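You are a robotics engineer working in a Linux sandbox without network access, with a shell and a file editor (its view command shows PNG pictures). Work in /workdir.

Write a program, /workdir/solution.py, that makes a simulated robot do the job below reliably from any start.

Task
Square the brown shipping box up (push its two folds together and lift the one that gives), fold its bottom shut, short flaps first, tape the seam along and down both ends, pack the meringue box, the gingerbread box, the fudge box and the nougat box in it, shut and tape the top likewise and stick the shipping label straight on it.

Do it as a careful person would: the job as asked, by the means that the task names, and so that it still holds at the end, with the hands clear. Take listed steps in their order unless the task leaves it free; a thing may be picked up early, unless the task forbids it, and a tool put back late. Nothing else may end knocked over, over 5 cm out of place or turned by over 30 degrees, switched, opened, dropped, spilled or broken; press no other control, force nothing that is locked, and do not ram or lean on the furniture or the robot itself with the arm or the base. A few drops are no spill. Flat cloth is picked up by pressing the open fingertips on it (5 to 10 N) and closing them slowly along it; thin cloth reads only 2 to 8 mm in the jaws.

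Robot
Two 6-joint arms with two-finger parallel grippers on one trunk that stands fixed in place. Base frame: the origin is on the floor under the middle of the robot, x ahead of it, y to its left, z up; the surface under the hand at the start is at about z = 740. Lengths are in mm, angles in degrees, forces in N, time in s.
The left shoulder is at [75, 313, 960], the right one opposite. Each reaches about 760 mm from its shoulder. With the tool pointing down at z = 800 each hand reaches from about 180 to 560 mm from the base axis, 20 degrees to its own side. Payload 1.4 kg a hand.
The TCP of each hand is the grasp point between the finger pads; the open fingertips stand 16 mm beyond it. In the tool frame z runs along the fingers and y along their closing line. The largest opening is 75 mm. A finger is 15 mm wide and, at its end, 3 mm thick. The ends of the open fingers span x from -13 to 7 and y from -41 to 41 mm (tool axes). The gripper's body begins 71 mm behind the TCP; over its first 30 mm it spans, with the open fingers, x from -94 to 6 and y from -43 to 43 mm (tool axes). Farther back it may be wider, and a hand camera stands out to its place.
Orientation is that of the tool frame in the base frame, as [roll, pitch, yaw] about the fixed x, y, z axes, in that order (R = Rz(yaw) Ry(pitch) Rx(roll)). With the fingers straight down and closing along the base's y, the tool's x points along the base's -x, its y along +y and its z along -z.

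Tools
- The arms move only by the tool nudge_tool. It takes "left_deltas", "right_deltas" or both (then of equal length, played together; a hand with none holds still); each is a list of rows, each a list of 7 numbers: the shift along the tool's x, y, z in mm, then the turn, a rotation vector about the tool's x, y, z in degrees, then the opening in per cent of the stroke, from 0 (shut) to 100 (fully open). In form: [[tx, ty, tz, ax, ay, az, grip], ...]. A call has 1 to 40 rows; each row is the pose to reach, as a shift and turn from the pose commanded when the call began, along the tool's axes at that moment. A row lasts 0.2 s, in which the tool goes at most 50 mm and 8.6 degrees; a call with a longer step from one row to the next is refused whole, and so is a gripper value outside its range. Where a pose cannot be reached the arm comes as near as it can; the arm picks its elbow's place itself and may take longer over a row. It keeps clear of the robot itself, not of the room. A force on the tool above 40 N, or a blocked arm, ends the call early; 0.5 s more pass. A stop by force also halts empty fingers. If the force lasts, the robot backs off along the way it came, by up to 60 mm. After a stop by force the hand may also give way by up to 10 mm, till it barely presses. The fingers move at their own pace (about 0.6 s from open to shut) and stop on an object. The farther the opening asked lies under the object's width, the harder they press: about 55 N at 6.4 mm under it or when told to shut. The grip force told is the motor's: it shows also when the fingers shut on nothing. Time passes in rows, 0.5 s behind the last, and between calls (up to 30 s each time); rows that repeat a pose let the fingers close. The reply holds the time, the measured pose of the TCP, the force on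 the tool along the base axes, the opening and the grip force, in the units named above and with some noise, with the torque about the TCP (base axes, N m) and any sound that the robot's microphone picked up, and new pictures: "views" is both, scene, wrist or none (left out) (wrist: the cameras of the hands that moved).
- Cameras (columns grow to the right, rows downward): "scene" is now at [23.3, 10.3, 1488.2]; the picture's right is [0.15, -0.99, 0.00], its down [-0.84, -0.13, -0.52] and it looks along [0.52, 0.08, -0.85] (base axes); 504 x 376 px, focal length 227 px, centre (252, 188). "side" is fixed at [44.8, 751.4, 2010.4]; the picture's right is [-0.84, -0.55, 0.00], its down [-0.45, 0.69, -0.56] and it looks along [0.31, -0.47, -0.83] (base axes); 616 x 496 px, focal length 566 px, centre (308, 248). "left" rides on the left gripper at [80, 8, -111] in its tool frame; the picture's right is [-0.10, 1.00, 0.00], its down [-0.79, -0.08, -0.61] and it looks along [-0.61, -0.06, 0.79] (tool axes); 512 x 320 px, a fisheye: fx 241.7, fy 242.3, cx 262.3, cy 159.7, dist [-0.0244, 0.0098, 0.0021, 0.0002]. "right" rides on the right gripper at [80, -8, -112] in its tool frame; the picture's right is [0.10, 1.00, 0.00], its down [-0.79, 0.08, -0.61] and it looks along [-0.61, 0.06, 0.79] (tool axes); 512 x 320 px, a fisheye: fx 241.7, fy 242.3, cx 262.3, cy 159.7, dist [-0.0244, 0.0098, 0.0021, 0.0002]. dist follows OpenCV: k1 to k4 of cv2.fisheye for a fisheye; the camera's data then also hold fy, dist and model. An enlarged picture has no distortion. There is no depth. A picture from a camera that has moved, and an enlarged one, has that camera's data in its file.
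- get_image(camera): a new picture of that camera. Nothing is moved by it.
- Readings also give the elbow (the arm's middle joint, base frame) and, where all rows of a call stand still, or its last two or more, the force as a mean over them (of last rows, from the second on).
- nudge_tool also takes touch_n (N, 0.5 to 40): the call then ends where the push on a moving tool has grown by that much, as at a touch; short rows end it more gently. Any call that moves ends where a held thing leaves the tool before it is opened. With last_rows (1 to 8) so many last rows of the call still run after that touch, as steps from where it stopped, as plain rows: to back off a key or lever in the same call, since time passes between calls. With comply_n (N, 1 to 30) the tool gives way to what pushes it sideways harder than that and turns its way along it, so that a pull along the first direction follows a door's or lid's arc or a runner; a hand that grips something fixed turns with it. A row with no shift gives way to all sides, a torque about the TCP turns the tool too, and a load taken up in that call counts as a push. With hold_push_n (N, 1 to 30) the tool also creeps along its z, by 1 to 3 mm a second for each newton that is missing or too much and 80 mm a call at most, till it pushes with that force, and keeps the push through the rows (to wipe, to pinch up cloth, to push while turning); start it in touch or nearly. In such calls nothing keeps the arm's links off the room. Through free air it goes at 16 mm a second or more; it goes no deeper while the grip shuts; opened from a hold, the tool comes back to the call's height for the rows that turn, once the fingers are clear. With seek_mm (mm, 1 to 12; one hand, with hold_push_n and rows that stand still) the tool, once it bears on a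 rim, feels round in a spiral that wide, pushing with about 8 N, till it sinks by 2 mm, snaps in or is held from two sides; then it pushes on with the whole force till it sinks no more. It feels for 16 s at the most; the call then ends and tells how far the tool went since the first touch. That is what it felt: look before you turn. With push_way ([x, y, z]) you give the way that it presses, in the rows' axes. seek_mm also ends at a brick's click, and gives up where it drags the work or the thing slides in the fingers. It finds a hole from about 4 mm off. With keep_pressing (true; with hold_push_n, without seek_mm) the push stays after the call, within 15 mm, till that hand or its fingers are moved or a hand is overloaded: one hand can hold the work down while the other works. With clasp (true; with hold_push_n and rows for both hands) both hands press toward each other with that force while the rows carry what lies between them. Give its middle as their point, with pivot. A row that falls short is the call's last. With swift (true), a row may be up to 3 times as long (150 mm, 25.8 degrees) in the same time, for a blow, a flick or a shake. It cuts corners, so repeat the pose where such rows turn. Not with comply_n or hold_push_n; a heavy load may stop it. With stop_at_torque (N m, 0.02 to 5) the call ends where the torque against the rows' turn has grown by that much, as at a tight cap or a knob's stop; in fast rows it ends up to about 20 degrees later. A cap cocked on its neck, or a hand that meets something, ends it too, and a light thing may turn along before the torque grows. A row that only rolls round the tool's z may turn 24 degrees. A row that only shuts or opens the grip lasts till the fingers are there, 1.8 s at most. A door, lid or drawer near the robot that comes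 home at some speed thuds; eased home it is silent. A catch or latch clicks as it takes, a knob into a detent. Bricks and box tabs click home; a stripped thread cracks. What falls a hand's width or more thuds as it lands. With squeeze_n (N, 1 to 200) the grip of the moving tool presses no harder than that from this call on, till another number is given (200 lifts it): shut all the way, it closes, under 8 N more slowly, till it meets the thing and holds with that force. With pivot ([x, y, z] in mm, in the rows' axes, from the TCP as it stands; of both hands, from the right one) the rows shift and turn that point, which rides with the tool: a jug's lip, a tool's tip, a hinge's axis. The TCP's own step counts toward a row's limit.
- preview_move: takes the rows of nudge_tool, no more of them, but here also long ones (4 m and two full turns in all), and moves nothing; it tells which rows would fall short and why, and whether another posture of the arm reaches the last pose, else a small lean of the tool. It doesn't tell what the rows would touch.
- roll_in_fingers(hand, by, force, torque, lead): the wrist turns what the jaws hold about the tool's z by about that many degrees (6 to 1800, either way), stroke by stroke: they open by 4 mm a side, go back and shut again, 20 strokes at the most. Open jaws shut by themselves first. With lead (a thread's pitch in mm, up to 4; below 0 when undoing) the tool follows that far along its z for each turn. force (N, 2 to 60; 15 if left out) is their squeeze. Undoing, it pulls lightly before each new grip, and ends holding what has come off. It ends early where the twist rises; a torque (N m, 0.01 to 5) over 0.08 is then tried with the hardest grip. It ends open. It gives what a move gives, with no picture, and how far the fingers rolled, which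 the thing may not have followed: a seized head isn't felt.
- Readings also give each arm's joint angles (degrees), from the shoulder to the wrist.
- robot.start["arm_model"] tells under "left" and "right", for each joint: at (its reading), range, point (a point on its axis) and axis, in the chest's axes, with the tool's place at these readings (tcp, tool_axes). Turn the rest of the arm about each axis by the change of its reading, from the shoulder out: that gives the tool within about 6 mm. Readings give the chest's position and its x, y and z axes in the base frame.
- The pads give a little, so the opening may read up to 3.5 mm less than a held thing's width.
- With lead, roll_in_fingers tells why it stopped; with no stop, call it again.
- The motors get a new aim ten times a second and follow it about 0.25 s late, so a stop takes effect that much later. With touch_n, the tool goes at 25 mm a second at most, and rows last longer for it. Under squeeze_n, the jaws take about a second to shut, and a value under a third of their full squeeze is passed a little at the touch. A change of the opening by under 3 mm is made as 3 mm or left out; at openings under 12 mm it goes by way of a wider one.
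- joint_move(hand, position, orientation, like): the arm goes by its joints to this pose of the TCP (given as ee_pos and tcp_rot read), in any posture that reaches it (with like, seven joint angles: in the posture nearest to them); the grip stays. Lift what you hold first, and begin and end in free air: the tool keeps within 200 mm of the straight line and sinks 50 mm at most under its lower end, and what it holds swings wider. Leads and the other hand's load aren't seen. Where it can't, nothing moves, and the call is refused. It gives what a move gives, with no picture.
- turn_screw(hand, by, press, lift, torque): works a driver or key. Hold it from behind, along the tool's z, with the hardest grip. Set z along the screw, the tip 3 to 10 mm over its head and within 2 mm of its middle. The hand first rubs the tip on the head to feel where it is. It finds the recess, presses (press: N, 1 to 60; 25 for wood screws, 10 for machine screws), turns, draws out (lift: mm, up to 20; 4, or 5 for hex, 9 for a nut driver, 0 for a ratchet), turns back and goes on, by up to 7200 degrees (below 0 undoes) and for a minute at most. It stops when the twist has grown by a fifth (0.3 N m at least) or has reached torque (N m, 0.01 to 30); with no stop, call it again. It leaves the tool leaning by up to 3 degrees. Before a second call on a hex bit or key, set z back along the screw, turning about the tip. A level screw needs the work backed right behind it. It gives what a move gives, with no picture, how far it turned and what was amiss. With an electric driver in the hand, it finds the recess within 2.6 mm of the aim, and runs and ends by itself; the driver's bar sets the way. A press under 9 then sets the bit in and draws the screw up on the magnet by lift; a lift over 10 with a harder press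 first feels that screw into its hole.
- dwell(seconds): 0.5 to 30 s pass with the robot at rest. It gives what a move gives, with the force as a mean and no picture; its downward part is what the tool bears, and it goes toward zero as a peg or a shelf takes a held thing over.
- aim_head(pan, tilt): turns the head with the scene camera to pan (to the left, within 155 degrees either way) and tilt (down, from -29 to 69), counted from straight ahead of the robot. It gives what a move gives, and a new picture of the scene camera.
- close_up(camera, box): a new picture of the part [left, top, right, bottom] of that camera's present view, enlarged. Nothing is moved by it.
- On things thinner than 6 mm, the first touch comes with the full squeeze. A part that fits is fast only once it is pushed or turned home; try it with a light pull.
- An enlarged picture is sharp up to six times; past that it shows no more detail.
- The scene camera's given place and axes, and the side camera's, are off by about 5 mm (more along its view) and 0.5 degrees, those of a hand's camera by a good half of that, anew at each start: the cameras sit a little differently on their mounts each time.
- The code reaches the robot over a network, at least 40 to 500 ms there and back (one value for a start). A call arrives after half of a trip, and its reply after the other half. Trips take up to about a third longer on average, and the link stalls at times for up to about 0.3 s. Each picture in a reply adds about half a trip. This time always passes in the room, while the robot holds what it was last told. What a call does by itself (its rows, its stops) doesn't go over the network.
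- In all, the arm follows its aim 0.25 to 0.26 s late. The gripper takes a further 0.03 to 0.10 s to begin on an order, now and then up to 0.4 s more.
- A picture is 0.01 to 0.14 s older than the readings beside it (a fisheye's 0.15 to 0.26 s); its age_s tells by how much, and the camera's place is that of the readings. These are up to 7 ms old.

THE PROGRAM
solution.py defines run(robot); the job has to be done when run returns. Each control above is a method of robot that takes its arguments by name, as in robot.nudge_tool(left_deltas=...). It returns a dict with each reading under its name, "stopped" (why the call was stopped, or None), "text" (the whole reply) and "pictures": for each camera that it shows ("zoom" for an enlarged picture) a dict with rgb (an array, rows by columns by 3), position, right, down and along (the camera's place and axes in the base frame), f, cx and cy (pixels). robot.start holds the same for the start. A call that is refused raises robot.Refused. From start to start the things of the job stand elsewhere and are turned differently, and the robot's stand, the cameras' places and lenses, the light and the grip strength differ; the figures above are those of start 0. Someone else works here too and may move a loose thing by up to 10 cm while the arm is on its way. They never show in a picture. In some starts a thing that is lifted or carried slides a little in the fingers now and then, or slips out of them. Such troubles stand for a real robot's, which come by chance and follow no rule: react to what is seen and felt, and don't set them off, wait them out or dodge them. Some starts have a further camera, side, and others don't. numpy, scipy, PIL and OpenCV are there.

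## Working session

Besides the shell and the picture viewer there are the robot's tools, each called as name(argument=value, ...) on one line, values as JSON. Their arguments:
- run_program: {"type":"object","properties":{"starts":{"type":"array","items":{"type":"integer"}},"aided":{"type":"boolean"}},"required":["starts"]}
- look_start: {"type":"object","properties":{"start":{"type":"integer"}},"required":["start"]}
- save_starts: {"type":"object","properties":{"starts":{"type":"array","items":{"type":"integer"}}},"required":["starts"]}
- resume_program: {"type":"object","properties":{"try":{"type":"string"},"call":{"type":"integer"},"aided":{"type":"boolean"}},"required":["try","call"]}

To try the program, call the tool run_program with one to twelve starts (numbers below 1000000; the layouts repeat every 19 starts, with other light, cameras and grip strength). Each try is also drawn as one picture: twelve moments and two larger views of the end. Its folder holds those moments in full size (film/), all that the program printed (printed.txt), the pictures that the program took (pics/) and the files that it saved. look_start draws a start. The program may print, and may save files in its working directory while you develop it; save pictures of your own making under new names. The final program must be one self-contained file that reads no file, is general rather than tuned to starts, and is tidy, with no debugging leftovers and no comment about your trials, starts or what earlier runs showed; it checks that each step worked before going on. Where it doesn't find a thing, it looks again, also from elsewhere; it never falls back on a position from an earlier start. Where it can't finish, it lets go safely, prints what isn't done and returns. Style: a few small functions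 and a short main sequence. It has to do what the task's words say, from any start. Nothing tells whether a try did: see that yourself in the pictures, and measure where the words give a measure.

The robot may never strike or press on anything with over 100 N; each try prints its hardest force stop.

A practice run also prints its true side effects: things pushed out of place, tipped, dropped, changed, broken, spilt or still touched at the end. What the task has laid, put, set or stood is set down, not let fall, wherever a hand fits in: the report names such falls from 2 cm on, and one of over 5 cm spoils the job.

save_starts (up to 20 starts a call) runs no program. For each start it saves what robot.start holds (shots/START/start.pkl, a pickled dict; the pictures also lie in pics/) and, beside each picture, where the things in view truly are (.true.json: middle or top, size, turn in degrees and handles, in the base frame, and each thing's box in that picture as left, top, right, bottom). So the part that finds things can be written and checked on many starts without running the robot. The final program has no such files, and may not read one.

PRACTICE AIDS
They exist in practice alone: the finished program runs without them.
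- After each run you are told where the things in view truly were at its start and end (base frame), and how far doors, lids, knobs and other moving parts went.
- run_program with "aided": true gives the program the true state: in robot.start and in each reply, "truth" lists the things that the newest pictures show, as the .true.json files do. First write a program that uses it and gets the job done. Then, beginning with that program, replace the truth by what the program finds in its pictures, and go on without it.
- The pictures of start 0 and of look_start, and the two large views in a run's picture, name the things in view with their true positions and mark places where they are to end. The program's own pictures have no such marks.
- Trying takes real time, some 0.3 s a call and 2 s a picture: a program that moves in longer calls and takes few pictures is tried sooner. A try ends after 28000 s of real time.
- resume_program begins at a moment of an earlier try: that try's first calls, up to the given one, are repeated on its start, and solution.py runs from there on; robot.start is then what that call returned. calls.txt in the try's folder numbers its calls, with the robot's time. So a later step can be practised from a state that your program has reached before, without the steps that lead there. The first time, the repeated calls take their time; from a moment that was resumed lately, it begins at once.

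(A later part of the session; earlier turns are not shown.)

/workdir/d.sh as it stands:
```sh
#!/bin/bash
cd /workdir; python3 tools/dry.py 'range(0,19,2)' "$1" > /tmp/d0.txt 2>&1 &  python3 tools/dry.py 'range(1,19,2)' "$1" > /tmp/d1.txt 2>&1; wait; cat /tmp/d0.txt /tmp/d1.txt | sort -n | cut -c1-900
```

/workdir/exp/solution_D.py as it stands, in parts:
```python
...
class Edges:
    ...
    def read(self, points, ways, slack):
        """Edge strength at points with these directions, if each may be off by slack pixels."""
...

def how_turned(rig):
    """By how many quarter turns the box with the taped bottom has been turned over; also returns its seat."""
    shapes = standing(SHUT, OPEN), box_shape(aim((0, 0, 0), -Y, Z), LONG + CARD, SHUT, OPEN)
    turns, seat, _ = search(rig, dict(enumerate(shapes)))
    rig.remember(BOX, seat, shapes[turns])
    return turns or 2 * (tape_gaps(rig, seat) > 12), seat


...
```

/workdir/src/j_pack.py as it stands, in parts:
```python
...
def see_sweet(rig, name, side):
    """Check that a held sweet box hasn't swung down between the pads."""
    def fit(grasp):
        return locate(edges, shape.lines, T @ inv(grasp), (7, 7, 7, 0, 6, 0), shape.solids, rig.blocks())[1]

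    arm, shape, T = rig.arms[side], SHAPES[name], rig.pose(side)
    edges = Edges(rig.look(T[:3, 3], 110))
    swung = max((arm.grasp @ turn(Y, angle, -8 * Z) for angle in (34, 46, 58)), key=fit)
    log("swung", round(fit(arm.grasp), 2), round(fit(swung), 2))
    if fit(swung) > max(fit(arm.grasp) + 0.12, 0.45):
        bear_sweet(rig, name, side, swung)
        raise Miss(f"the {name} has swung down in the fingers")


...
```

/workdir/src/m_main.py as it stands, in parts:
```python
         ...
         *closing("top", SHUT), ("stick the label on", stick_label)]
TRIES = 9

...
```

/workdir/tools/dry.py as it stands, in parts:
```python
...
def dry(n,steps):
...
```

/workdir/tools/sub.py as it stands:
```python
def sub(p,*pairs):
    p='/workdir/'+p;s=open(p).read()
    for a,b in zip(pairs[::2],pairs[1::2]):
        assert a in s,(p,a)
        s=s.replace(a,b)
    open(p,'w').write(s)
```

```bash
cd /workdir; sed -n 95,180p src/i_tape.py; sed -n 112,140p src/d_a_things.py; sed -n 112,150p src/g_flaps.py
```

```text
            bring(s, z, slope, way * ahead, within=4)
            felt.append(roller()[0] - 1.3 * way * ahead)
            if abs(felt[-1] - s) > 22:
                dev(rig, "slides!")
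                rig.ease({"right": pose(s - 25 * way, z, slope)})
                raise Miss("the box slides away from the roller")
        return felt[-1]

    rig.travel({"right": pose(-wall - 35, 10, 97)})
    seat = hold_shut(rig, seat, upper, lower)
    rig.sounds, rig.rolled = "", False
    for aside in (0, 9, -9):
        seam = seat @ shift(aside, 0, LID) @ turn(Z, 90)
        hover(-wall - 22, -68, 97)
        far = lean_on(-wall, -68, 97, 1)
        for z in (-57, -46, -35, -24, -13):
            roll(far, z, 97, force - 2)
        dev(rig, "wall1!")
        if "rip" in rig.sounds:
            break
        hover(-wall - 22, -20, 97)
    check("rip" in rig.sounds, "the tape doesn't take")
    bring(far, -8, 97, 5, within=4)
    bring(far - 1, -6, 97, 0.01, within=4)
    rig.press("left", -14 * Z)
    hover(far - 2, RIM + 9, 97)
    land(far + 31)
    for s in range(-87, 107, 12):
        roll(s, RIM, np.interp(s, (-99, -20, 50, 100), (97, 72, 55, 47)), 0, force)
        if s == -39:
            dev(rig, "mid!")
            let_go(rig, 40)
        if roller()[0] > 86:
            break
    hold_down(rig, seat)
    s += min(105 - roller()[0], 15)
    roll(s, RIM, 47, 0, force)
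    bring(s, RIM + 1, 47, 0, 0.01, within=4)
    rig.press("left", -20 * Z + 4.5 * seat[:3, 1])
    hover(wall + 14, RIM + 4, 47)
    hover(wall + 12, -15, 47)
    near = lean_on(wall, -15, 47, -1)
    for z in (-27, -40, -53, -66):
        roll(near, z, 47, 2 - force)
    dev(rig, "down!")
    for slope in (53, 59):
        bring(near, -66, slope, -6, within=4)
    rig.rolled = True
    rig.ease({"right": [pose(wall + 30, -66, 60), pose(wall + 30, 40, 60)]}, 40)
    let_go(rig, 0)


def tape_gaps(rig, seat):
    """How many centimetres of the seam and of the near end show no tape."""
    picture, seam = rig.look(at(seat, 30 * Z), 150), seat @ shift(z=LID) @ turn(Z, 90)
    line = [(s, 0) for s in range(-100, 105, 10)] + [(END, z) for z in (-12, -22, -32)]
    tint = tints(picture, at(seam, [[(s, y, z) for y in (-12, -8, 8, 12, -44, -36, 36, 44)] for s, z in line]))
    orange = tint[..., 0] - tint[..., 1]
    contrast = orange[:, :4].mean(1) - orange[:, 4:].mean(1)
    log("tape", (100 * contrast).round())
    return np.sum(contrast < 0.07)


def tape(rig, lower):
    """Tape the upper end; where that leaves gaps, once more and harder."""
    def done():
        return rig.rolled and upper == SHUT and tape_gaps(rig, seat) < 2

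    if rig.arms["left"].thing == GUN:
        hold_gun(rig, WIELD)
        rig.park()
    seat, upper = bring_box(rig, TAPING, lower, CREASED, SHUT)
    for force in (11, 14):
        if done():
            return
        hold_gun(rig, WIELD)
        run_tape(rig, seat, upper, lower, force)
        rig.park()
        seat, upper = find_box(rig, lower, SHUT, CREASED)
    check(done(), "the tape has gaps")
          or pick_out(rig, name, survey(rig))
          or pick_out(rig, name, [rig.look((450, 440 * way, TABLE), 290, side) for side, way in WAYS.items()]),
          f"the {name} is nowhere to be seen")
    return rig.places[name]


def confirm(rig, name, side=None):
    """With the hands on their way, check from the head or from a hand that a thing is still there; returns how it shows.

    Where it was missed twice and then found again, the hands merely spoil the view.
    """
    place, shape = rig.places[name], rig.shapes[name]
    point, radius = middle(place, shape)
    rig.rest()
    edges, others = Edges(rig.look(point, radius + 30, side)), [] if side else rig.blocks()
    (T, near), (_, far) = (locate(edges, shape.lines, place, (mm, mm, 0, 0, 0, mm / 2), shape.solids, others) for mm in (5, 40))
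    log("confirm", name, (inv(place) @ T)[:2, 3], round(near, 2), round(far, 2))
    if near > max(0.22 if name == BOX else 0.42, 0.8 * far):
        return T
    rig.doubts.append(place)
    check(sum(apart(place, doubted)[0] < 8 for doubted in rig.doubts) > 2, f"the {name} isn't where it was")
    return place
    rig.rest(3)
    dev(rig, "flared!")
    rig.move({"left": pinching(seat, pinch, 0)}, 40)
    leave_flap(rig, seat, pinch, 0)
    rig.park()


def fold_short(rig, lower):
    """Fold both short flaps together, so that their pushes cancel, and hold them far in till the creases set."""
    def hands(angle, gap=0):
        return {side: seat @ hand(at(STANDING @ flap_frame(wall, angle), (0, -CARD - gap, 53)) - 8 * X, 0, pitch, lean=lean)
                for side, wall, pitch, lean in (("left", 3, 67, -29), ("right", 1, 60, 29))}

    seat, upper = bring_box(rig, FOLDING, lower, OPEN, TUCKED, *LOPSIDED)
    for wall in (2, 0):
        if upper[wall] >= 12 - 12 * rig.tries:
            flare(rig, seat, wall, upper[wall])
            seat, upper = bring_box(rig, FOLDING, lower, OPEN, TUCKED, *LOPSIDED)
    first = max(min(upper[1::2]), 0)
    rig.grip(dict.fromkeys(HANDS, 0))
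    rig.travel({side: shift(z=55) @ T for side, T in hands(first, 18).items()})
    confirm(rig, BOX)
    rig.move(hands(first, 18), 100)
    rig.settle(*HANDS)
    rig.move(hands(first), 40)
    angles = [first] + [a for a in (10, 20, 30, 45, 60, 75, 90, 105, 120, 132, 136) if a > first]
    for before, angle in zip(angles, angles[1:]):
        swivels = {side: turn(way * seat[:3, 0], angle - before) for side, way in WAYS.items()}
        rig.move(hands(angle), 40, {side: at(swivels[side], rig.arms[side].firmer(9)) for side in HANDS})
        log("lag", angle, [round(apart(rig.pose(side), rig.goal(side))[0]) for side in HANDS])
        check(angle > 90 or all(apart(rig.pose(side), rig.goal(side))[0] < 30 for side in HANDS), "a short flap jams")
    rig.rest(15)
    dev(rig, "held!")
    rig.ease(hands(96), 40)
    rig.move({side: frame(way * 60 * seat[:3, 1] + 130 * Z) @ rig.goal(side) for side, way in WAYS.items()})
    rig.park()
    check(min(find_box(rig, lower, OPEN, TUCKED, *LOPSIDED)[1][1::2]) > 68, "the short flaps don't stay in")
```

```bash
cd /workdir; python3 - <<'E'
exec(open('/workdir/tools/sub.py').read())
sub('src/j_pack.py','max(fit(arm.grasp) + 0.12, 0.45)','max(fit(arm.grasp) + 0.16, 0.72)')
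sub('src/m_main.py','TRIES = 9','TRIES = 8')
sub('tools/dry.py','def how_turned(rig):','def see_sweet(*a): pass\ndef how_turned(rig):')
E
python3 tools/strip.py /tmp/tidy.py; python3 tools/lint.py /tmp/tidy.py; diff exp/solution_D.py /tmp/tidy.py; cat /tmp/h3.py | head -40; (E=8 timeout 100 python3 tools/dry.py '[3]' 'range(3,19)')
```

```text
undefined set()
spot unused {'score'}
437c437,438
<         self.tries = 0                                      # how often the present step has failed
---
>         self.rolled = False                                 # whether the last run of tape got to its end
>         self.tries, self.doubts = 0, []                     # how often this step has failed, and where it missed a thing
902c903,906
<     """With the hands on their way, check from the head or from a hand that a thing is still there; returns how it shows."""
---
>     """With the hands on their way, check from the head or from a hand that a thing is still there; returns how it shows.
> 
>     Where it was missed twice and then found again, the hands merely spoil the view.
>     """
908,909c912,916
<     check(near > max(0.22 if name == BOX else 0.42, 0.8 * far), f"the {name} isn't where it was")
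<     return T
---
>     if near > max(0.22 if name == BOX else 0.42, 0.8 * far):
>         return T
>     rig.doubts.append(place)
>     check(sum(apart(place, doubted)[0] < 8 for doubted in rig.doubts) > 2, f"the {name} isn't where it was")
>     return place
1464c1471
<         if upper[wall] >= 12 - 2 * rig.tries:
---
>         if upper[wall] >= 12 - 12 * rig.tries:
1637c1644
<     rig.gun_home = None
---
>     rig.gun_home, rig.rolled = None, False
1735c1742
<     rig.sounds = ""
---
>     rig.sounds, rig.rolled = "", False
1768a1776
>     rig.rolled = True
1784a1793,1795
>     def done():
>         return rig.rolled and upper == SHUT and tape_gaps(rig, seat) < 2
> 
1789a1801,1802
>         if done():
>             return
1794,1796c1807
<         if upper == SHUT and tape_gaps(rig, seat) < 2:
<             return
<     raise Miss("the tape has gaps")
---
>     check(done(), "the tape has gaps")
1805a1817,1833
> def bear_sweet(rig, name, side, grasp):
>     rig.arms[side].hold(name, grasp, [(x, 0, SWEETS[name][0][2] / 2, 30) for x in (-28, 0, 28)])
> 
> 
> def see_sweet(rig, name, side):
>     """Check that a held sweet box hasn't swung down between the pads."""
>     def fit(grasp):
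>         return locate(edges, shape.lines, T @ inv(grasp), (7, 7, 7, 0, 6, 0), shape.solids, rig.blocks())[1]
> 
>     arm, shape, T = rig.arms[side], SHAPES[name], rig.pose(side)
>     edges = Edges(rig.look(T[:3, 3], 110))
>     swung = max((arm.grasp @ turn(Y, angle, -8 * Z) for angle in (34, 46, 58)), key=fit)
>     if fit(swung) > max(fit(arm.grasp) + 0.16, 0.72):
>         bear_sweet(rig, name, side, swung)
>         raise Miss(f"the {name} has swung down in the fingers")
> 
> 
1827c1855
<     rig.grip({side: 0}, squeeze=22)
---
>     rig.grip({side: 0}, squeeze=36 if rig.tries else 22)
1830c1858
<     rig.arms[side].hold(name, grasp(way[0]), [(x, 0, height / 2, 30) for x in (-28, 0, 28)])
---
>     bear_sweet(rig, name, side, grasp(way[0]))
1856c1884
<         tip = (68 - 1.1 * (pitch - 57) - back, row, height + 3 - ends[:, 2].min())
---
>         tip = (68 - 1.1 * (pitch - 57) - back, row * (0.7 if back else 1), height + 3 - ends[:, 2].min())
1863a1892
>     see_sweet(rig, name, side)
2017c2046
< TRIES = 6
---
> TRIES = 8
2046a2076
>         rig.doubts.clear()
exec(open('/workdir/tools/fake.py').read())
import json,sys
def pic(f):
    j=json.load(open(f[:-4]+'.json'));p={k:np.array(v) if isinstance(v,list) else v for k,v in j.items()};p['rgb']=cv2.imread(f)[:,:,::-1].copy();return p
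def log(*a): OUT.append(a)
shape=standing(OPEN,SHUT)
for d in sorted(glob.glob('/workdir/runs/117_*'))[int(sys.argv[1])::2]:
    calls=[l.split() for l in open(d+'/calls.txt')];cu=[c for c in calls if c[3]=='close_up']
    z=sorted(glob.glob(d+'/pics/*_zoom.png'),key=lambda f:int(f.split('/')[-1].split('_')[0]))
    hand_cam=[json.load(open(f[:-4]+'.json'))['position'][0]>100 for f in z]
    idx=[i for i in range(3,len(z)-1) if hand_cam[i] and not hand_cam[i+1] and 16<float(cu[i+1][1])-float(cu[i][1])<40]
    names=list(SWEETS);rows=[]
    for i in idx:
        p0=pic(z[i-2]);p=pic(z[i+1])
        seat,f0=locate(Edges(p0),shape.lines,shift(412,0,TABLE+LID)@turn(Z,14),(20,50,0,0,0,7),shape.solids)
        if f0<0.38: continue
        side='left' if json.load(open(z[i][:-4]+'.json'))['position'][1]>0 else 'right'
        best=[]
        for name in (names[:2] if side=='left' else names[2:]):
          for row in (38,-38):
            OUT=[];(L,W,H),_=SWEETS[name];g=F(START['pictures']['scene'],[p]);arm=g.arms[side];gp=60
            grasp=hand((L/2-34,0,max(H-19,12)),0,gp)
            T=shift(z=-4)@seat@turn(Z,-90*WAYS[side])@hand((68-1.1*(gp-57)-20,row,BRIM+23+grasp[2,3]),0,gp,lean=8*np.sign(row))
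            arm.read=arm.solve(T)[0];arm.grip=0;bear_sweet(g,name,side,grasp)
            try: see_sweet(g,name,side);r=''
            except Miss: r='SWUNG'
            best.append((max(OUT[0][1:]),name[:3],row,*map(float,OUT[0][1:]),r))
        print(d[-3:],cu[i+1][0],max(best)[1:],[b[1:] for b in best if b[-1] and b!=max(best)],flush=True)
3  ['0 0 0 0 0', '[470.  -1.] 0.0 19 0', '0 0 0 0 0', '0 0 0 0 0']
```

```bash
cd /workdir; cp /tmp/tidy.py solution.py; cp /tmp/tidy.py exp/solution_E.py; rm -rf src_E; cp -r src src_E; python3 -c "
import solution; print(len(solution.STEPS))"
```

```text
19
```

run_program(starts=[571,573,576,577,578,579,580,581,582,587], aided=false)

```text
start 571: the program ran to its end; ended at 1263 s after 654 calls; force stops 0; side effects: none; picture: runs/118_start571/film.png
truly, at the start (base frame, mm): meringue box middle [409.0, 337.0, 761.0], turned -169.0 degrees; brown shipping box inside top [433.0, 180.0, 823.0], turned -90.0 degrees; gingerbread box middle [401.0, 509.0, 757.0], turned -46.0 degrees; fudge box middle [491.0, -370.0, 755.0], turned 93.0 degrees; nougat box middle [379.0, -408.0, 754.0], turned 130.0 degrees; shipping label middle [583.0, 400.0, 815.0], turned -90.0 degrees; brown shipping box left bottom flap middle [391.0, 210.0, 748.0], turned to 0.0 degrees (shut 90.0, open 0.0); brown shipping box front bottom flap middle [387.0, 180.0, 742.0], turned to 0.0 degrees (shut 90.0, open 0.0); brown shipping box left wall middle [478.0, 210.0, 748.0], turned to 2.0 degrees (shut 90.0, open 0.0); short toadstool stem middle [448.0, -570.0, 777.0], turned -90.0 degrees; brown shipping box left top flap middle [566.0, 210.0, 748.0], turned to 0.0 degrees (shut 90.0, open 0.0); tall toadstool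 stem middle [498.0, -620.0, 788.0], turned -90.0 degrees; chocolate fir middle [548.0, -570.0, 795.0], turned -90.0 degrees; red tape gun middle [486.0, -204.0, 769.0], turned -2.0 degrees; label feeder middle [609.0, 400.0, 777.0], turned -90.0 degrees; brown shipping box front top flap middle [569.0, 180.0, 742.0], turned to 0.0 degrees (shut 90.0, open 0.0)
truly, at the end (base frame, mm): brown shipping box middle [405.0, -90.0, 792.0], turned 175.0 degrees; meringue box middle [409.0, 337.0, 761.0], turned -169.0 degrees; brown shipping box inside top [411.0, -8.0, 748.0], turned 175.0 degrees; gingerbread box middle [401.0, 509.0, 757.0], turned -46.0 degrees; fudge box middle [491.0, -370.0, 755.0], turned 93.0 degrees; nougat box middle [379.0, -408.0, 754.0], turned 130.0 degrees; shipping label middle [583.0, 400.0, 815.0], turned -90.0 degrees; short toadstool stem middle [448.0, -570.0, 777.0], turned -90.0 degrees; short toadstool stem middle [448.0, -670.0, 777.0], turned -90.0 degrees; tall toadstool stem middle [498.0, -620.0, 788.0], turned -90.0 degrees; chocolate fir middle [548.0, -570.0, 795.0], turned -90.0 degrees; chocolate fir middle [548.0, -620.0, 795.0], turned -90.0 degrees; drying block middle [523.0, -645.0, 754.0], turned -90.0 degrees; chocolate fir middle [548.0, -670.0, 795.0], turned -90.0 degrees; cake pillar middle [598.0, -570.0, 801.0], turned -90.0 degrees; cake pillar middle [598.0, -620.0, 801.0], turned -90.0 degrees
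truly, parts that move: brown shipping box left bottom flap turns from 90 (shut) to 0 (open) degrees: 0 at the start, 0 to 133.7 on the way, 89.7 at the end; brown shipping box front bottom flap turns from 90 (shut) to 0 (open) degrees: 0 at the start, -0.8 to 90.3 on the way, 89.9 at the end; brown shipping box left wall turns from 90 (shut) to 0 (open) degrees: 2 at the start, 2 to 135 on the way, 87.6 at the end; brown shipping box left top flap turns from 90 (shut) to 0 (open) degrees: 0 at the start, 0 to 0 on the way, 0 at the end; brown shipping box front top flap turns from 90 (shut) to 0 (open) degrees: 0 at the start, -1.4 to 1.4 on the way, 1 at the end; brown shipping box back wall turns from 90 (shut) to 0 (open) degrees: 178 at the start, 45 to 178 on the way, 92.4 at the end; brown shipping box back bottom flap turns from 90 (shut) to 0 (open) degrees: 0 at the start, -2 to 90.3 on the way, 89.6 at the end; brown shipping box right wall turns from 90 (shut) to 0 (open) degrees: 2 at the start, 2 to 135 on the way, 87.6 at the end
Trouble at 1234 s: the box can't be made out.
Trouble at 1234 s: the box can't be made out.
Trouble at 1234 s: the box can't be made out.
Trouble at 1234 s: the box can't be made out.
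Trouble at 1234 s: the box can't be made out.
Trouble at 1234 s: the box can't be made out.
Trouble at 1234 s: the box can't be made out.
Trouble at 1234 s: the box can't be made out.
Stopped, because the box can't be made out. Not done: turn the box over; pack the meringue box; pack the gingerbread box; pack the fudge box; pack the nougat box; fold the top's short flaps; fold the top's long flaps; tape the top; put the tape gun back; stick the label on

start 573: the program ran to its end; ended at 1659 s after 748 calls; force stops 0; side effects: order gun is still touched; picture: runs/118_start573/film.png
truly, at the start (base frame, mm): brown shipping box middle [429.0, 54.0, 742.0], turned -79.0 degrees; meringue box middle [302.0, 275.0, 761.0], turned 10.0 degrees; brown shipping box inside top [385.0, 45.0, 823.0], turned -79.0 degrees; gingerbread box middle [361.0, 407.0, 757.0], turned -25.0 degrees; fudge box middle [290.0, -525.0, 755.0], turned 150.0 degrees; nougat box middle [456.0, -473.0, 754.0], turned -48.0 degrees; shipping label middle [482.0, 305.0, 815.0], turned -97.0 degrees; brown shipping box left bottom flap middle [337.0, 67.0, 748.0], turned to 0.0 degrees (shut 90.0, open 0.0); brown shipping box left wall middle [423.0, 83.0, 748.0], turned to 2.0 degrees (shut 90.0, open 0.0); label feeder middle [508.0, 302.0, 777.0], turned -97.0 degrees; brown shipping box front bottom flap middle [339.0, 36.0, 742.0], turned to 0.0 degrees (shut 90.0, open 0.0); red tape gun middle [416.0, -323.0, 769.0], turned 5.0 degrees; brown shipping box left top flap middle [509.0, 100.0, 748.0], turned to 0.0 degrees (shut 90.0, open 0.0); short toadstool stem middle [348.0, -720.0, 777.0], turned -90.0 degrees; chocolate fir middle [448.0, -720.0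, 795.0], turned -90.0 degrees; brown shipping box front top flap middle [518.0, 71.0, 742.0], turned to 0.0 degrees (shut 90.0, open 0.0)
truly, at the end (base frame, mm): brown shipping box middle [410.0, -84.0, 871.0], turned -24.0 degrees; meringue box middle [302.0, 275.0, 761.0], turned 10.0 degrees; brown shipping box inside top [443.0, -10.0, 916.0], turned -24.0 degrees; gingerbread box middle [361.0, 407.0, 757.0], turned -25.0 degrees; fudge box middle [290.0, -525.0, 755.0], turned 150.0 degrees; nougat box middle [456.0, -473.0, 754.0], turned -48.0 degrees; shipping label middle [482.0, 305.0, 815.0], turned -97.0 degrees; red tape gun middle [505.0, -512.0, 1179.0], turned 126.0 degrees; label feeder middle [508.0, 302.0, 777.0], turned -97.0 degrees
truly, parts that move: brown shipping box left bottom flap turns from 90 (shut) to 0 (open) degrees: 0 at the start, -0.8 to 132.9 on the way, 89.9 at the end; brown shipping box left wall turns from 90 (shut) to 0 (open) degrees: 2 at the start, 2 to 135 on the way, 87.6 at the end; brown shipping box front bottom flap turns from 90 (shut) to 0 (open) degrees: 0 at the start, -0.7 to 90.3 on the way, 90.1 at the end; brown shipping box left top flap turns from 90 (shut) to 0 (open) degrees: 0 at the start, -0.1 to 0 on the way, -0.1 at the end; brown shipping box front top flap turns from 90 (shut) to 0 (open) degrees: 0 at the start, -1.2 to 1.4 on the way, 1 at the end; brown shipping box right bottom flap turns from 90 (shut) to 0 (open) degrees: -0 at the start, -0 to 132.7 on the way, 89.9 at the end; brown shipping box back wall turns from 90 (shut) to 0 (open) degrees: 178 at the start, 45 to 178 on the way, 92.4 at the end; brown shipping box back top flap turns from 90 (shut) to 0 (open) degrees: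 0 at the start, -1.6 to 1.8 on the way, 1.1 at the end
Trouble at 240 s: the folds stay flat.
Trouble at 1023 s: stopped in row 10 (right hand): the arm was blocked; the commanded pose is now the measured one.
Trouble at 1066 s: something is in the way of the left hand.
Trouble at 1106 s: something is in the way of the left hand.
Trouble at 1145 s: something is in the way of the left hand.
Trouble at 1185 s: something is in the way of the left hand.
Trouble at 1225 s: something is in the way of the left hand.
Trouble at 1265 s: something is in the way of the left hand.
Trouble at 1305 s: something is in the way of the left hand.
Trouble at 1340 s: something is in the way of the left hand.
Trouble at 1382 s: something is in the way of the left hand.
Trouble at 1424 s: something is in the way of the left hand.
Trouble at 1466 s: something is in the way of the left hand.
Trouble at 1509 s: something is in the way of the left hand.
Trouble at 1551 s: something is in the way of the left hand.
Trouble at 1594 s: something is in the way of the left hand.
Trouble at 1637 s: something is in the way of the left hand.
Stopped, because something is in the way of the left hand. Not done: tape the bottom; put the tape gun back; turn the box over; pack the meringue box; pack the gingerbread box; pack the fudge box; pack the nougat box; fold the top's short flaps; fold the top's long flaps; tape the top; put the tape gun back; stick the label on

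start 576: the program ran to its end; ended at 2305 s after 1167 calls; force stops 0; side effects: none; picture: runs/118_start576/film.png
truly, at the start (base frame, mm): meringue box middle [255.0, 170.0, 761.0], turned -59.0 degrees; brown shipping box inside top [358.0, -22.0, 823.0], turned -119.0 degrees; gingerbread box middle [362.0, 192.0, 757.0], turned -64.0 degrees; fudge box middle [275.0, -572.0, 755.0], turned 156.0 degrees; nougat box middle [467.0, -554.0, 754.0], turned -60.0 degrees; shipping label middle [535.0, 182.0, 815.0], turned -105.0 degrees; brown shipping box left bottom flap middle [335.0, 26.0, 748.0], turned to 0.0 degrees (shut 90.0, open 0.0); brown shipping box front bottom flap middle [317.0, 1.0, 742.0], turned to 0.0 degrees (shut 90.0, open 0.0); brown shipping box left wall middle [412.0, -17.0, 748.0], turned to 2.0 degrees (shut 90.0, open 0.0); short toadstool stem middle [348.0, -770.0, 777.0], turned -90.0 degrees; brown shipping box back bottom flap middle [240.0, -139.0, 751.0], turned to 0.0 degrees (shut 90.0, open 0.0); brown shipping box right bottom flap middle [229.0, -167.0, 745.0], turned to -0.0 degrees (shut 90.0, open 0.0); chocolate fir middle [448.0, -770.0, 795.0], turned -90.0 degrees; brown shipping box back wall middle [320.0, -183.0, 751.0], turned to 178.0 degrees (shut 90.0, open 0.0); brown shipping box left top flap middle [488.0, -59.0, 748.0], turned to 0.0 degrees (shut 90.0, open 0.0); brown shipping box front top flap middle [477.0, -87.0, 742.0], turned to 0.0 degrees (shut 90.0, open 0.0)
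truly, at the end (base frame, mm): brown shipping box middle [406.0, -130.0, 792.0], turned 154.0 degrees; meringue box middle [500.0, -42.0, 768.0], turned -30.0 degrees; brown shipping box inside top [442.0, -57.0, 748.0], turned 154.0 degrees; gingerbread box middle [468.0, -111.0, 764.0], turned -26.0 degrees; fudge box middle [370.0, -60.0, 762.0], turned -25.0 degrees; nougat box middle [415.0, 1.0, 761.0], turned 154.0 degrees; shipping label middle [463.0, -18.0, 845.0], turned -116.0 degrees; red tape gun middle [477.0, -364.0, 769.0], turned 16.0 degrees; short toadstool stem middle [348.0, -770.0, 777.0], turned -90.0 degrees; chocolate fir middle [448.0, -770.0, 795.0], turned -90.0 degrees; cake pillar middle [498.0, -770.0, 801.0], turned -90.0 degrees; tall toadstool stem middle [398.0, -820.0, 788.0], turned -90.0 degrees; brown shipping box front top flap middle [424.0, -94.0, 843.0], turned to 90.0 degrees (shut 90.0, open 0.0)
truly, parts that move: brown shipping box left bottom flap turns from 90 (shut) to 0 (open) degrees: 0 at the start, 0 to 133.6 on the way, 89.7 at the end; brown shipping box front bottom flap turns from 90 (shut) to 0 (open) degrees: 0 at the start, -1.4 to 90.3 on the way, 90 at the end; brown shipping box left wall turns from 90 (shut) to 0 (open) degrees: 2 at the start, 2 to 135 on the way, 87.6 at the end; brown shipping box back bottom flap turns from 90 (shut) to 0 (open) degrees: 0 at the start, -0.9 to 90.3 on the way, 90 at the end; brown shipping box right bottom flap turns from 90 (shut) to 0 (open) degrees: -0 at the start, -0 to 129.4 on the way, 89.7 at the end; brown shipping box back wall turns from 90 (shut) to 0 (open) degrees: 178 at the start, 45 to 178 on the way, 92.4 at the end; brown shipping box left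 top flap turns from 90 (shut) to 0 (open) degrees: 0 at the start, -2.7 to 127.3 on the way, 89.9 at the end; brown shipping box front top flap turns from 90 (shut) to 0 (open) degrees: 0 at the start, -1.2 to 90.3 on the way, 90 at the end
The box is packed, taped and labelled.

start 577: the program ran to its end; ended at 1777 s after 748 calls; force stops 0; side effects: none; picture: runs/118_start577/film.png
truly, at the start (base frame, mm): meringue box middle [358.0, 310.0, 761.0], turned -98.0 degrees; brown shipping box inside top [488.0, 192.0, 823.0], turned -103.0 degrees; gingerbread box middle [444.0, 474.0, 757.0], turned 68.0 degrees; fudge box middle [325.0, -419.0, 755.0], turned 121.0 degrees; nougat box middle [454.0, -434.0, 754.0], turned 166.0 degrees; shipping label middle [564.0, 388.0, 815.0], turned -98.0 degrees; brown shipping box left bottom flap middle [453.0, 231.0, 748.0], turned to 0.0 degrees (shut 90.0, open 0.0); brown shipping box front bottom flap middle [442.0, 202.0, 742.0], turned to 0.0 degrees (shut 90.0, open 0.0); brown shipping box left wall middle [538.0, 212.0, 748.0], turned to 2.0 degrees (shut 90.0, open 0.0); short toadstool stem middle [398.0, -620.0, 777.0], turned -90.0 degrees; brown shipping box back bottom flap middle [408.0, 46.0, 751.0], turned to 0.0 degrees (shut 90.0, open 0.0); label feeder middle [590.0, 384.0, 777.0], turned -98.0 degrees; brown shipping box right bottom flap middle [405.0, 16.0, 745.0], turned to -0.0 degrees (shut 90.0, open 0.0); brown shipping box back wall middle [497.0, 26.0, 751.0], turned to 178.0 degrees (shut 90.0, open 0.0); brown shipping box left top flap middle [624.0, 193.0, 748.0], turned to 0.0 degrees (shut 90.0, open 0.0); chocolate fir middle [498.0, -620.0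, 795.0], turned -90.0 degrees
truly, at the end (base frame, mm): brown shipping box middle [402.0, -45.0, 871.0], turned -22.0 degrees; meringue box middle [319.0, 316.0, 761.0], turned -112.0 degrees; brown shipping box inside top [433.0, 30.0, 916.0], turned -22.0 degrees; gingerbread box middle [444.0, 474.0, 757.0], turned 68.0 degrees; fudge box middle [325.0, -419.0, 755.0], turned 121.0 degrees; nougat box middle [454.0, -434.0, 754.0], turned 166.0 degrees; shipping label middle [564.0, 388.0, 815.0], turned -98.0 degrees; short toadstool stem middle [398.0, -620.0, 777.0], turned -90.0 degrees; tall toadstool stem middle [448.0, -670.0, 788.0], turned -90.0 degrees; chocolate fir middle [498.0, -620.0, 795.0], turned -90.0 degrees; short toadstool stem middle [398.0, -720.0, 777.0], turned -90.0 degrees; chocolate fir middle [498.0, -670.0, 795.0], turned -90.0 degrees; cake pillar middle [548.0, -620.0, 801.0], turned -90.0 degrees; drying block middle [473.0, -695.0, 754.0], turned -90.0 degrees; chocolate fir middle [498.0, -720.0, 795.0], turned -90.0 degrees; cake pillar middle [548.0, -670.0, 801.0], turned -90.0 degrees
truly, parts that move: brown shipping box left bottom flap turns from 90 (shut) to 0 (open) degrees: 0 at the start, -0.1 to 133.3 on the way, 89.9 at the end; brown shipping box front bottom flap turns from 90 (shut) to 0 (open) degrees: 0 at the start, -1.8 to 90.3 on the way, 90.2 at the end; brown shipping box left wall turns from 90 (shut) to 0 (open) degrees: 2 at the start, 2 to 135 on the way, 88.9 at the end; brown shipping box back bottom flap turns from 90 (shut) to 0 (open) degrees: 0 at the start, -2.1 to 90.3 on the way, 90.2 at the end; brown shipping box right bottom flap turns from 90 (shut) to 0 (open) degrees: -0 at the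 start, -0 to 130.8 on the way, 89.9 at the end; brown shipping box back wall turns from 90 (shut) to 0 (open) degrees: 178 at the start, 45 to 178 on the way, 91.1 at the end; brown shipping box left top flap turns from 90 (shut) to 0 (open) degrees: 0 at the start, 0 to 1.4 on the way, 0.9 at the end; brown shipping box right wall turns from 90 (shut) to 0 (open) degrees: 2 at the start, 2 to 135 on the way, 88.9 at the end
Trouble at 780 s: the near long flap doesn't stay in.
Trouble at 1090 s: a finger has missed its flap.
Trouble at 1113 s: stopped in row 15 (right hand): the arm was blocked; the commanded pose is now the measured one.
Trouble at 1323 s: stopped in row 4 (right hand): the arm was blocked; the commanded pose is now the measured one.
Trouble at 1371 s: something is in the way of the left hand.
Trouble at 1388 s: stopped in row 16 (right hand): the arm was blocked; the commanded pose is now the measured one.
Trouble at 1416 s: something is in the way of the left hand.
Trouble at 1432 s: stopped in row 14 (right hand): the arm was blocked; the commanded pose is now the measured one.
Trouble at 1461 s: something is in the way of the left hand.
Trouble at 1478 s: stopped in row 14 (right hand): the arm was blocked; the commanded pose is now the measured one.
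Trouble at 1506 s: something is in the way of the left hand.
Trouble at 1523 s: stopped in row 14 (right hand): the arm was blocked; the commanded pose is now the measured one.
Trouble at 1555 s: something is in the way of the left hand.
Trouble at 1572 s: stopped in row 14 (right hand): the arm was blocked; the commanded pose is now the measured one.
Trouble at 1600 s: something is in the way of the left hand.
Trouble at 1617 s: stopped in row 14 (right hand): the arm was blocked; the commanded pose is now the measured one.
Trouble at 1640 s: something is in the way of the left hand.
Trouble at 1645 s: an arm can't get there.
Stopped, because something is in the way of the left hand. Not done: tape the bottom; put the tape gun back; turn the box over; pack the meringue box; pack the gingerbread box; pack the fudge box; pack the nougat box; fold the top's short flaps; fold the top's long flaps; tape the top; put the tape gun back; stick the label on

start 578: the program ran to its end; ended at 2276 s after 1214 calls; force stops 0; side effects: none; picture: runs/118_start578/film.png
truly, at the start (base frame, mm): brown shipping box middle [407.0, -79.0, 742.0], turned -77.0 degrees; meringue box middle [457.0, 320.0, 761.0], turned -162.0 degrees; brown shipping box inside top [364.0, -89.0, 823.0], turned -77.0 degrees; gingerbread box middle [483.0, 194.0, 757.0], turned -115.0 degrees; fudge box middle [550.0, -624.0, 755.0], turned 129.0 degrees; nougat box middle [661.0, -557.0, 754.0], turned -11.0 degrees; shipping label middle [643.0, 171.0, 815.0], turned -95.0 degrees; short toadstool stem middle [448.0, -770.0, 777.0], turned -90.0 degrees; brown shipping box right bottom flap middle [364.0, -284.0, 745.0], turned to -0.0 degrees (shut 90.0, open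 0.0); tall toadstool stem middle [498.0, -820.0, 788.0], turned -90.0 degrees; chocolate fir middle [548.0, -770.0, 795.0], turned -90.0 degrees; short toadstool stem middle [448.0, -870.0, 777.0], turned -90.0 degrees; brown shipping box back bottom flap middle [354.0, -256.0, 751.0], turned to 0.0 degrees (shut 90.0, open 0.0); chocolate fir middle [548.0, -820.0, 795.0], turned -90.0 degrees; cake pillar middle [598.0, -770.0, 801.0], turned -90.0 degrees; red tape gun middle [580.0, -407.0, 769.0], turned -8.0 degrees
truly, at the end (base frame, mm): brown shipping box middle [415.0, -84.0, 792.0], turned 157.0 degrees; meringue box middle [505.0, 4.0, 768.0], turned 157.0 degrees; brown shipping box inside top [447.0, -9.0, 748.0], turned 157.0 degrees; gingerbread box middle [475.0, -55.0, 764.0], turned 154.0 degrees; fudge box middle [365.0, -16.0, 762.0], turned -22.0 degrees; nougat box middle [398.0, 56.0, 761.0], turned 154.0 degrees; shipping label middle [465.0, 32.0, 845.0], turned -112.0 degrees; short toadstool stem middle [448.0, -770.0, 777.0], turned -90.0 degrees; red tape gun middle [578.0, -400.0, 769.0], turned -5.0 degrees
truly, parts that move: brown shipping box right bottom flap turns from 90 (shut) to 0 (open) degrees: -0 at the start, -0 to 131.3 on the way, 89.7 at the end; brown shipping box back bottom flap turns from 90 (shut) to 0 (open) degrees: 0 at the start, -1.9 to 90.3 on the way, 90 at the end; brown shipping box back wall turns from 90 (shut) to 0 (open) degrees: 178 at the start, 45 to 178 on the way, 92.4 at the end; brown shipping box left top flap turns from 90 (shut) to 0 (open) degrees: 0 at the start, -2.4 to 127.2 on the way, 90 at the end; brown shipping box left wall turns from 90 (shut) to 0 (open) degrees: 2 at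 the start, 2 to 135 on the way, 87.6 at the end; brown shipping box front top flap turns from 90 (shut) to 0 (open) degrees: 0 at the start, -3 to 90.3 on the way, 89.9 at the end; brown shipping box left bottom flap turns from 90 (shut) to 0 (open) degrees: 0 at the start, 0 to 133.2 on the way, 89.7 at the end; brown shipping box front bottom flap turns from 90 (shut) to 0 (open) degrees: 0 at the start, -2.7 to 90.3 on the way, 90 at the end
Trouble at 2081 s: an arm can't get there.
The box is packed, taped and labelled.

start 579: the program ran to its end; ended at 2283 s after 1198 calls; force stops 0; side effects: none; picture: runs/118_start579/film.png
truly, at the start (base frame, mm): meringue box middle [348.0, 361.0, 761.0], turned 153.0 degrees; brown shipping box inside top [444.0, 144.0, 823.0], turned -124.0 degrees; gingerbread box middle [449.0, 482.0, 757.0], turned -101.0 degrees; fudge box middle [317.0, -409.0, 755.0], turned -31.0 degrees; nougat box middle [452.0, -369.0, 754.0], turned 155.0 degrees; shipping label middle [647.0, 377.0, 815.0], turned -62.0 degrees; brown shipping box left bottom flap middle [426.0, 193.0, 748.0], turned to 0.0 degrees (shut 90.0, open 0.0); brown shipping box front bottom flap middle [406.0, 170.0, 742.0], turned to 0.0 degrees (shut 90.0, open 0.0); short toadstool stem middle [398.0, -570.0, 777.0], turned -90.0 degrees; brown shipping box back bottom flap middle [317.0, 37.0, 751.0], turned to 0.0 degrees (shut 90.0, open 0.0); brown shipping box left wall middle [498.0, 145.0, 748.0], turned to 2.0 degrees (shut 90.0, open 0.0); chocolate fir middle [498.0, -570.0, 795.0], turned -90.0 degrees; tall toadstool stem middle [448.0, -620.0, 788.0], turned -90.0 degrees; brown shipping box right bottom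 flap middle [303.0, 10.0, 745.0], turned to -0.0 degrees (shut 90.0, open 0.0); short toadstool stem middle [398.0, -670.0, 777.0], turned -90.0 degrees; chocolate fir middle [498.0, -620.0, 795.0], turned -90.0 degrees
truly, at the end (base frame, mm): brown shipping box middle [412.0, -94.0, 792.0], turned 156.0 degrees; meringue box middle [499.0, -4.0, 768.0], turned 153.0 degrees; brown shipping box inside top [445.0, -19.0, 748.0], turned 156.0 degrees; gingerbread box middle [471.0, -70.0, 764.0], turned 157.0 degrees; fudge box middle [372.0, -27.0, 762.0], turned 157.0 degrees; nougat box middle [406.0, 42.0, 761.0], turned -23.0 degrees; shipping label middle [462.0, 20.0, 845.0], turned -113.0 degrees; short toadstool stem middle [398.0, -570.0, 777.0], turned -90.0 degrees; tall toadstool stem middle [448.0, -620.0, 788.0], turned -90.0 degrees; short toadstool stem middle [398.0, -670.0, 777.0], turned -90.0 degrees; chocolate fir middle [498.0, -570.0, 795.0], turned -90.0 degrees; chocolate fir middle [498.0, -620.0, 795.0], turned -90.0 degrees; cake pillar middle [548.0, -570.0, 801.0], turned -90.0 degrees; drying block middle [473.0, -645.0, 754.0], turned -90.0 degrees; chocolate fir middle [498.0, -670.0, 795.0], turned -90.0 degrees; cake pillar middle [548.0, -620.0, 801.0], turned -90.0 degrees
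truly, parts that move: brown shipping box left bottom flap turns from 90 (shut) to 0 (open) degrees: 0 at the start, 0 to 134.1 on the way, 89.7 at the end; brown shipping box front bottom flap turns from 90 (shut) to 0 (open) degrees: 0 at the start, -0.9 to 90.3 on the way, 90 at the end; brown shipping box back bottom flap turns from 90 (shut) to 0 (open) degrees: 0 at the start, -2.1 to 90.3 on the way, 90 at the end; brown shipping box left wall turns from 90 (shut) to 0 (open) degrees: 2 at the start, 2 to 135 on the way, 88 at the end; brown shipping box right bottom flap turns from 90 (shut) to 0 (open) degrees: -0 at the start, -0 to 129.2 on the way, 89.7 at the end; brown shipping box back wall turns from 90 (shut) to 0 (open) degrees: 178 at the start, 45 to 178 on the way, 92 at the end; brown shipping box front top flap turns from 90 (shut) to 0 (open) degrees: 0 at the start, -2.2 to 90.3 on the way, 89.9 at the end; brown shipping box left top flap turns from 90 (shut) to 0 (open) degrees: 0 at the start, -0.8 to 127.2 on the way, 90 at the end
The box is packed, taped and labelled.

start 580: the program ran to its end; ended at 2376 s after 1207 calls; force stops 0; side effects: none; picture: runs/118_start580/film.png
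truly, at the start (base frame, mm): brown shipping box middle [259.0, 146.0, 742.0], turned -82.0 degrees; meringue box middle [219.0, 356.0, 761.0], turned -93.0 degrees; brown shipping box inside top [215.0, 139.0, 823.0], turned -82.0 degrees; gingerbread box middle [304.0, 461.0, 757.0], turned 7.0 degrees; fudge box middle [320.0, -429.0, 755.0], turned 58.0 degrees; nougat box middle [214.0, -408.0, 754.0], turned -58.0 degrees; shipping label middle [483.0, 347.0, 815.0], turned -99.0 degrees; brown shipping box left top flap middle [341.0, 189.0, 748.0], turned to 0.0 degrees (shut 90.0, open 0.0); brown shipping box left wall middle [254.0, 176.0, 748.0], turned to 2.0 degrees (shut 90.0, open 0.0); brown shipping box front top flap middle [349.0, 159.0, 742.0], turned to 0.0 degrees (shut 90.0, open 0.0); red tape gun middle [432.0, -269.0, 769.0], turned -4.0 degrees; label feeder middle [508.0, 343.0, 777.0], turned -99.0 degrees; brown shipping box left bottom flap middle [168.0, 163.0, 748.0], turned to 0.0 degrees (shut 90.0, open 0.0); short toadstool stem middle [298.0, -620.0, 777.0], turned -90.0 degrees; chocolate fir middle [398.0, -620.0, 795.0], turned -90.0 degrees; brown shipping box front bottom flap middle [169.0, 132.0, 742.0], turned to 0.0 degrees (shut 90.0, open 0.0)
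truly, at the end (base frame, mm): brown shipping box middle [403.0, -78.0, 792.0], turned 157.0 degrees; meringue box middle [494.0, 13.0, 768.0], turned 155.0 degrees; brown shipping box inside top [435.0, -2.0, 748.0], turned 157.0 degrees; gingerbread box middle [456.0, -41.0, 764.0], turned -29.0 degrees; fudge box middle [367.0, -9.0, 762.0], turned 159.0 degrees; nougat box middle [397.0, 58.0, 761.0], turned 163.0 degrees; shipping label middle [450.0, 36.0, 845.0], turned -113.0 degrees; short toadstool stem middle [298.0, -620.0, 777.0], turned -90.0 degrees; chocolate fir middle [398.0, -620.0, 795.0], turned -90.0 degrees; tall toadstool stem middle [348.0, -670.0, 788.0], turned -90.0 degrees; cake pillar middle [448.0, -620.0, 801.0], turned -90.0 degrees; chocolate fir middle [398.0, -670.0, 795.0], turned -90.0 degrees; short toadstool stem middle [298.0, -720.0, 777.0], turned -90.0 degrees; cake pillar middle [448.0, -670.0, 801.0], turned -90.0 degrees; chocolate fir middle [398.0, -720.0, 795.0], turned -90.0 degrees; drying block middle [373.0, -695.0, 754.0], turned -90.0 degrees
truly, parts that move: brown shipping box left top flap turns from 90 (shut) to 0 (open) degrees: 0 at the start, -1.5 to 127.2 on the way, 90 at the end; brown shipping box left wall turns from 90 (shut) to 0 (open) degrees: 2 at the start, 2 to 135 on the way, 89 at the end; brown shipping box front top flap turns from 90 (shut) to 0 (open) degrees: 0 at the start, -2.7 to 90.3 on the way, 89.8 at the end; brown shipping box left bottom flap turns from 90 (shut) to 0 (open) degrees: 0 at the start, 0 to 133.9 on the way, 89.7 at the end; brown shipping box front bottom flap turns from 90 (shut) to 0 (open) degrees: 0 at the start, -1.3 to 90.3 on the way, 90 at the end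; brown shipping box back top flap turns from 90 (shut) to 0 (open) degrees: 0 at the start, -0.6 to 90.3 on the way, 90.3 at the end; brown shipping box right top flap turns from 90 (shut) to 0 (open) degrees: -0 at the start, -3.2 to 132.8 on the way, 90 at the end; brown shipping box back wall turns from 90 (shut) to 0 (open) degrees: 178 at the start, 45 to 178 on the way, 91 at the end
Trouble at 2166 s: an arm can't get there.
The box is packed, taped and labelled.

start 581: the program ran to its end; ended at 2492 s after 1203 calls; force stops 0; side effects: none; picture: runs/118_start581/film.png
truly, at the start (base frame, mm): brown shipping box middle [428.0, 130.0, 742.0], turned -90.0 degrees; meringue box middle [326.0, 314.0, 761.0], turned -135.0 degrees; brown shipping box inside top [383.0, 130.0, 823.0], turned -90.0 degrees; gingerbread box middle [351.0, 509.0, 757.0], turned -112.0 degrees; fudge box middle [294.0, -394.0, 755.0], turned 151.0 degrees; nougat box middle [489.0, -438.0, 754.0], turned 28.0 degrees; shipping label middle [533.0, 350.0, 815.0], turned -90.0 degrees; brown shipping box left bottom flap middle [341.0, 160.0, 748.0], turned to 0.0 degrees (shut 90.0, open 0.0); brown shipping box front bottom flap middle [337.0, 130.0, 742.0], turned to 0.0 degrees (shut 90.0, open 0.0); brown shipping box left wall middle [428.0, 160.0, 748.0], turned to 2.0 degrees (shut 90.0, open 0.0); short toadstool stem middle [398.0, -620.0, 777.0], turned -90.0 degrees; red tape gun middle [436.0, -254.0, 769.0], turned -2.0 degrees; brown shipping box back bottom flap middle [337.0, -30.0, 751.0], turned to 0.0 degrees (shut 90.0, open 0.0); chocolate fir middle [498.0, -620.0, 795.0], turned -90.0 degrees; brown shipping box left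 top flap middle [516.0, 160.0, 748.0], turned to 0.0 degrees (shut 90.0, open 0.0); tall toadstool stem middle [448.0, -670.0, 788.0], turned -90.0 degrees
truly, at the end (base frame, mm): brown shipping box middle [402.0, -86.0, 792.0], turned 154.0 degrees; meringue box middle [501.0, -3.0, 768.0], turned 155.0 degrees; brown shipping box inside top [437.0, -13.0, 748.0], turned 154.0 degrees; gingerbread box middle [471.0, -68.0, 764.0], turned 155.0 degrees; fudge box middle [366.0, -15.0, 762.0], turned -28.0 degrees; nougat box middle [390.0, 53.0, 761.0], turned 154.0 degrees; shipping label middle [459.0, 25.0, 845.0], turned -116.0 degrees; short toadstool stem middle [398.0, -620.0, 777.0], turned -90.0 degrees; tall toadstool stem middle [448.0, -670.0, 788.0], turned -90.0 degrees; chocolate fir middle [498.0, -620.0, 795.0], turned -90.0 degrees; short toadstool stem middle [398.0, -720.0, 777.0], turned -90.0 degrees; chocolate fir middle [498.0, -670.0, 795.0], turned -90.0 degrees; red tape gun middle [433.0, -255.0, 769.0], turned -1.0 degrees; cake pillar middle [548.0, -620.0, 801.0], turned -90.0 degrees; label feeder middle [559.0, 350.0, 777.0], turned -90.0 degrees; drying block middle [473.0, -695.0, 754.0], turned -90.0 degrees
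truly, parts that move: brown shipping box left bottom flap turns from 90 (shut) to 0 (open) degrees: 0 at the start, -0.2 to 133.7 on the way, 89.7 at the end; brown shipping box front bottom flap turns from 90 (shut) to 0 (open) degrees: 0 at the start, -0.9 to 90.3 on the way, 90 at the end; brown shipping box left wall turns from 90 (shut) to 0 (open) degrees: 2 at the start, 2 to 135 on the way, 87.8 at the end; brown shipping box back bottom flap turns from 90 (shut) to 0 (open) degrees: 0 at the start, -2.1 to 90.3 on the way, 90 at the end; brown shipping box left top flap turns from 90 (shut) to 0 (open) degrees: 0 at the start, -1.5 to 127.3 on the way, 90 at the end; brown shipping box front top flap turns from 90 (shut) to 0 (open) degrees: 0 at the start, -1.8 to 90.3 on the way, 89.9 at the end; brown shipping box back wall turns from 90 (shut) to 0 (open) degrees: 178 at the start, 45 to 178 on the way, 92.2 at the end; brown shipping box back top flap turns from 90 (shut) to 0 (open) degrees: 0 at the start, -0.1 to 90.3 on the way, 90.3 at the end
Trouble at 1098 s: an arm can't get there.
The box is packed, taped and labelled.

start 582: the program ran to its end; ended at 2688 s after 1402 calls; force stops 0; side effects: none; picture: runs/118_start582/film.png
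truly, at the start (base frame, mm): brown shipping box middle [425.0, 36.0, 742.0], turned -74.0 degrees; meringue box middle [363.0, 236.0, 761.0], turned -73.0 degrees; brown shipping box inside top [382.0, 24.0, 823.0], turned -74.0 degrees; gingerbread box middle [393.0, 458.0, 757.0], turned 160.0 degrees; fudge box middle [415.0, -469.0, 755.0], turned -8.0 degrees; nougat box middle [531.0, -500.0, 754.0], turned 162.0 degrees; shipping label middle [485.0, 272.0, 815.0], turned -61.0 degrees; short toadstool stem middle [398.0, -670.0, 777.0], turned -90.0 degrees; red tape gun middle [447.0, -317.0, 769.0], turned 15.0 degrees; label feeder middle [507.0, 285.0, 777.0], turned -61.0 degrees; chocolate fir middle [498.0, -670.0, 795.0], turned -90.0 degrees; tall toadstool stem middle [448.0, -720.0, 788.0], turned -90.0 degrees; short toadstool stem middle [398.0, -770.0, 777.0], turned -90.0 degrees; chocolate fir middle [498.0, -720.0, 795.0], turned -90.0 degrees; cake pillar middle [548.0, -670.0, 801.0], turned -90.0 degrees; brown shipping box right bottom flap middle [393.0, -171.0, 745.0], turned to -0.0 degrees (shut 90.0, open 0.0)
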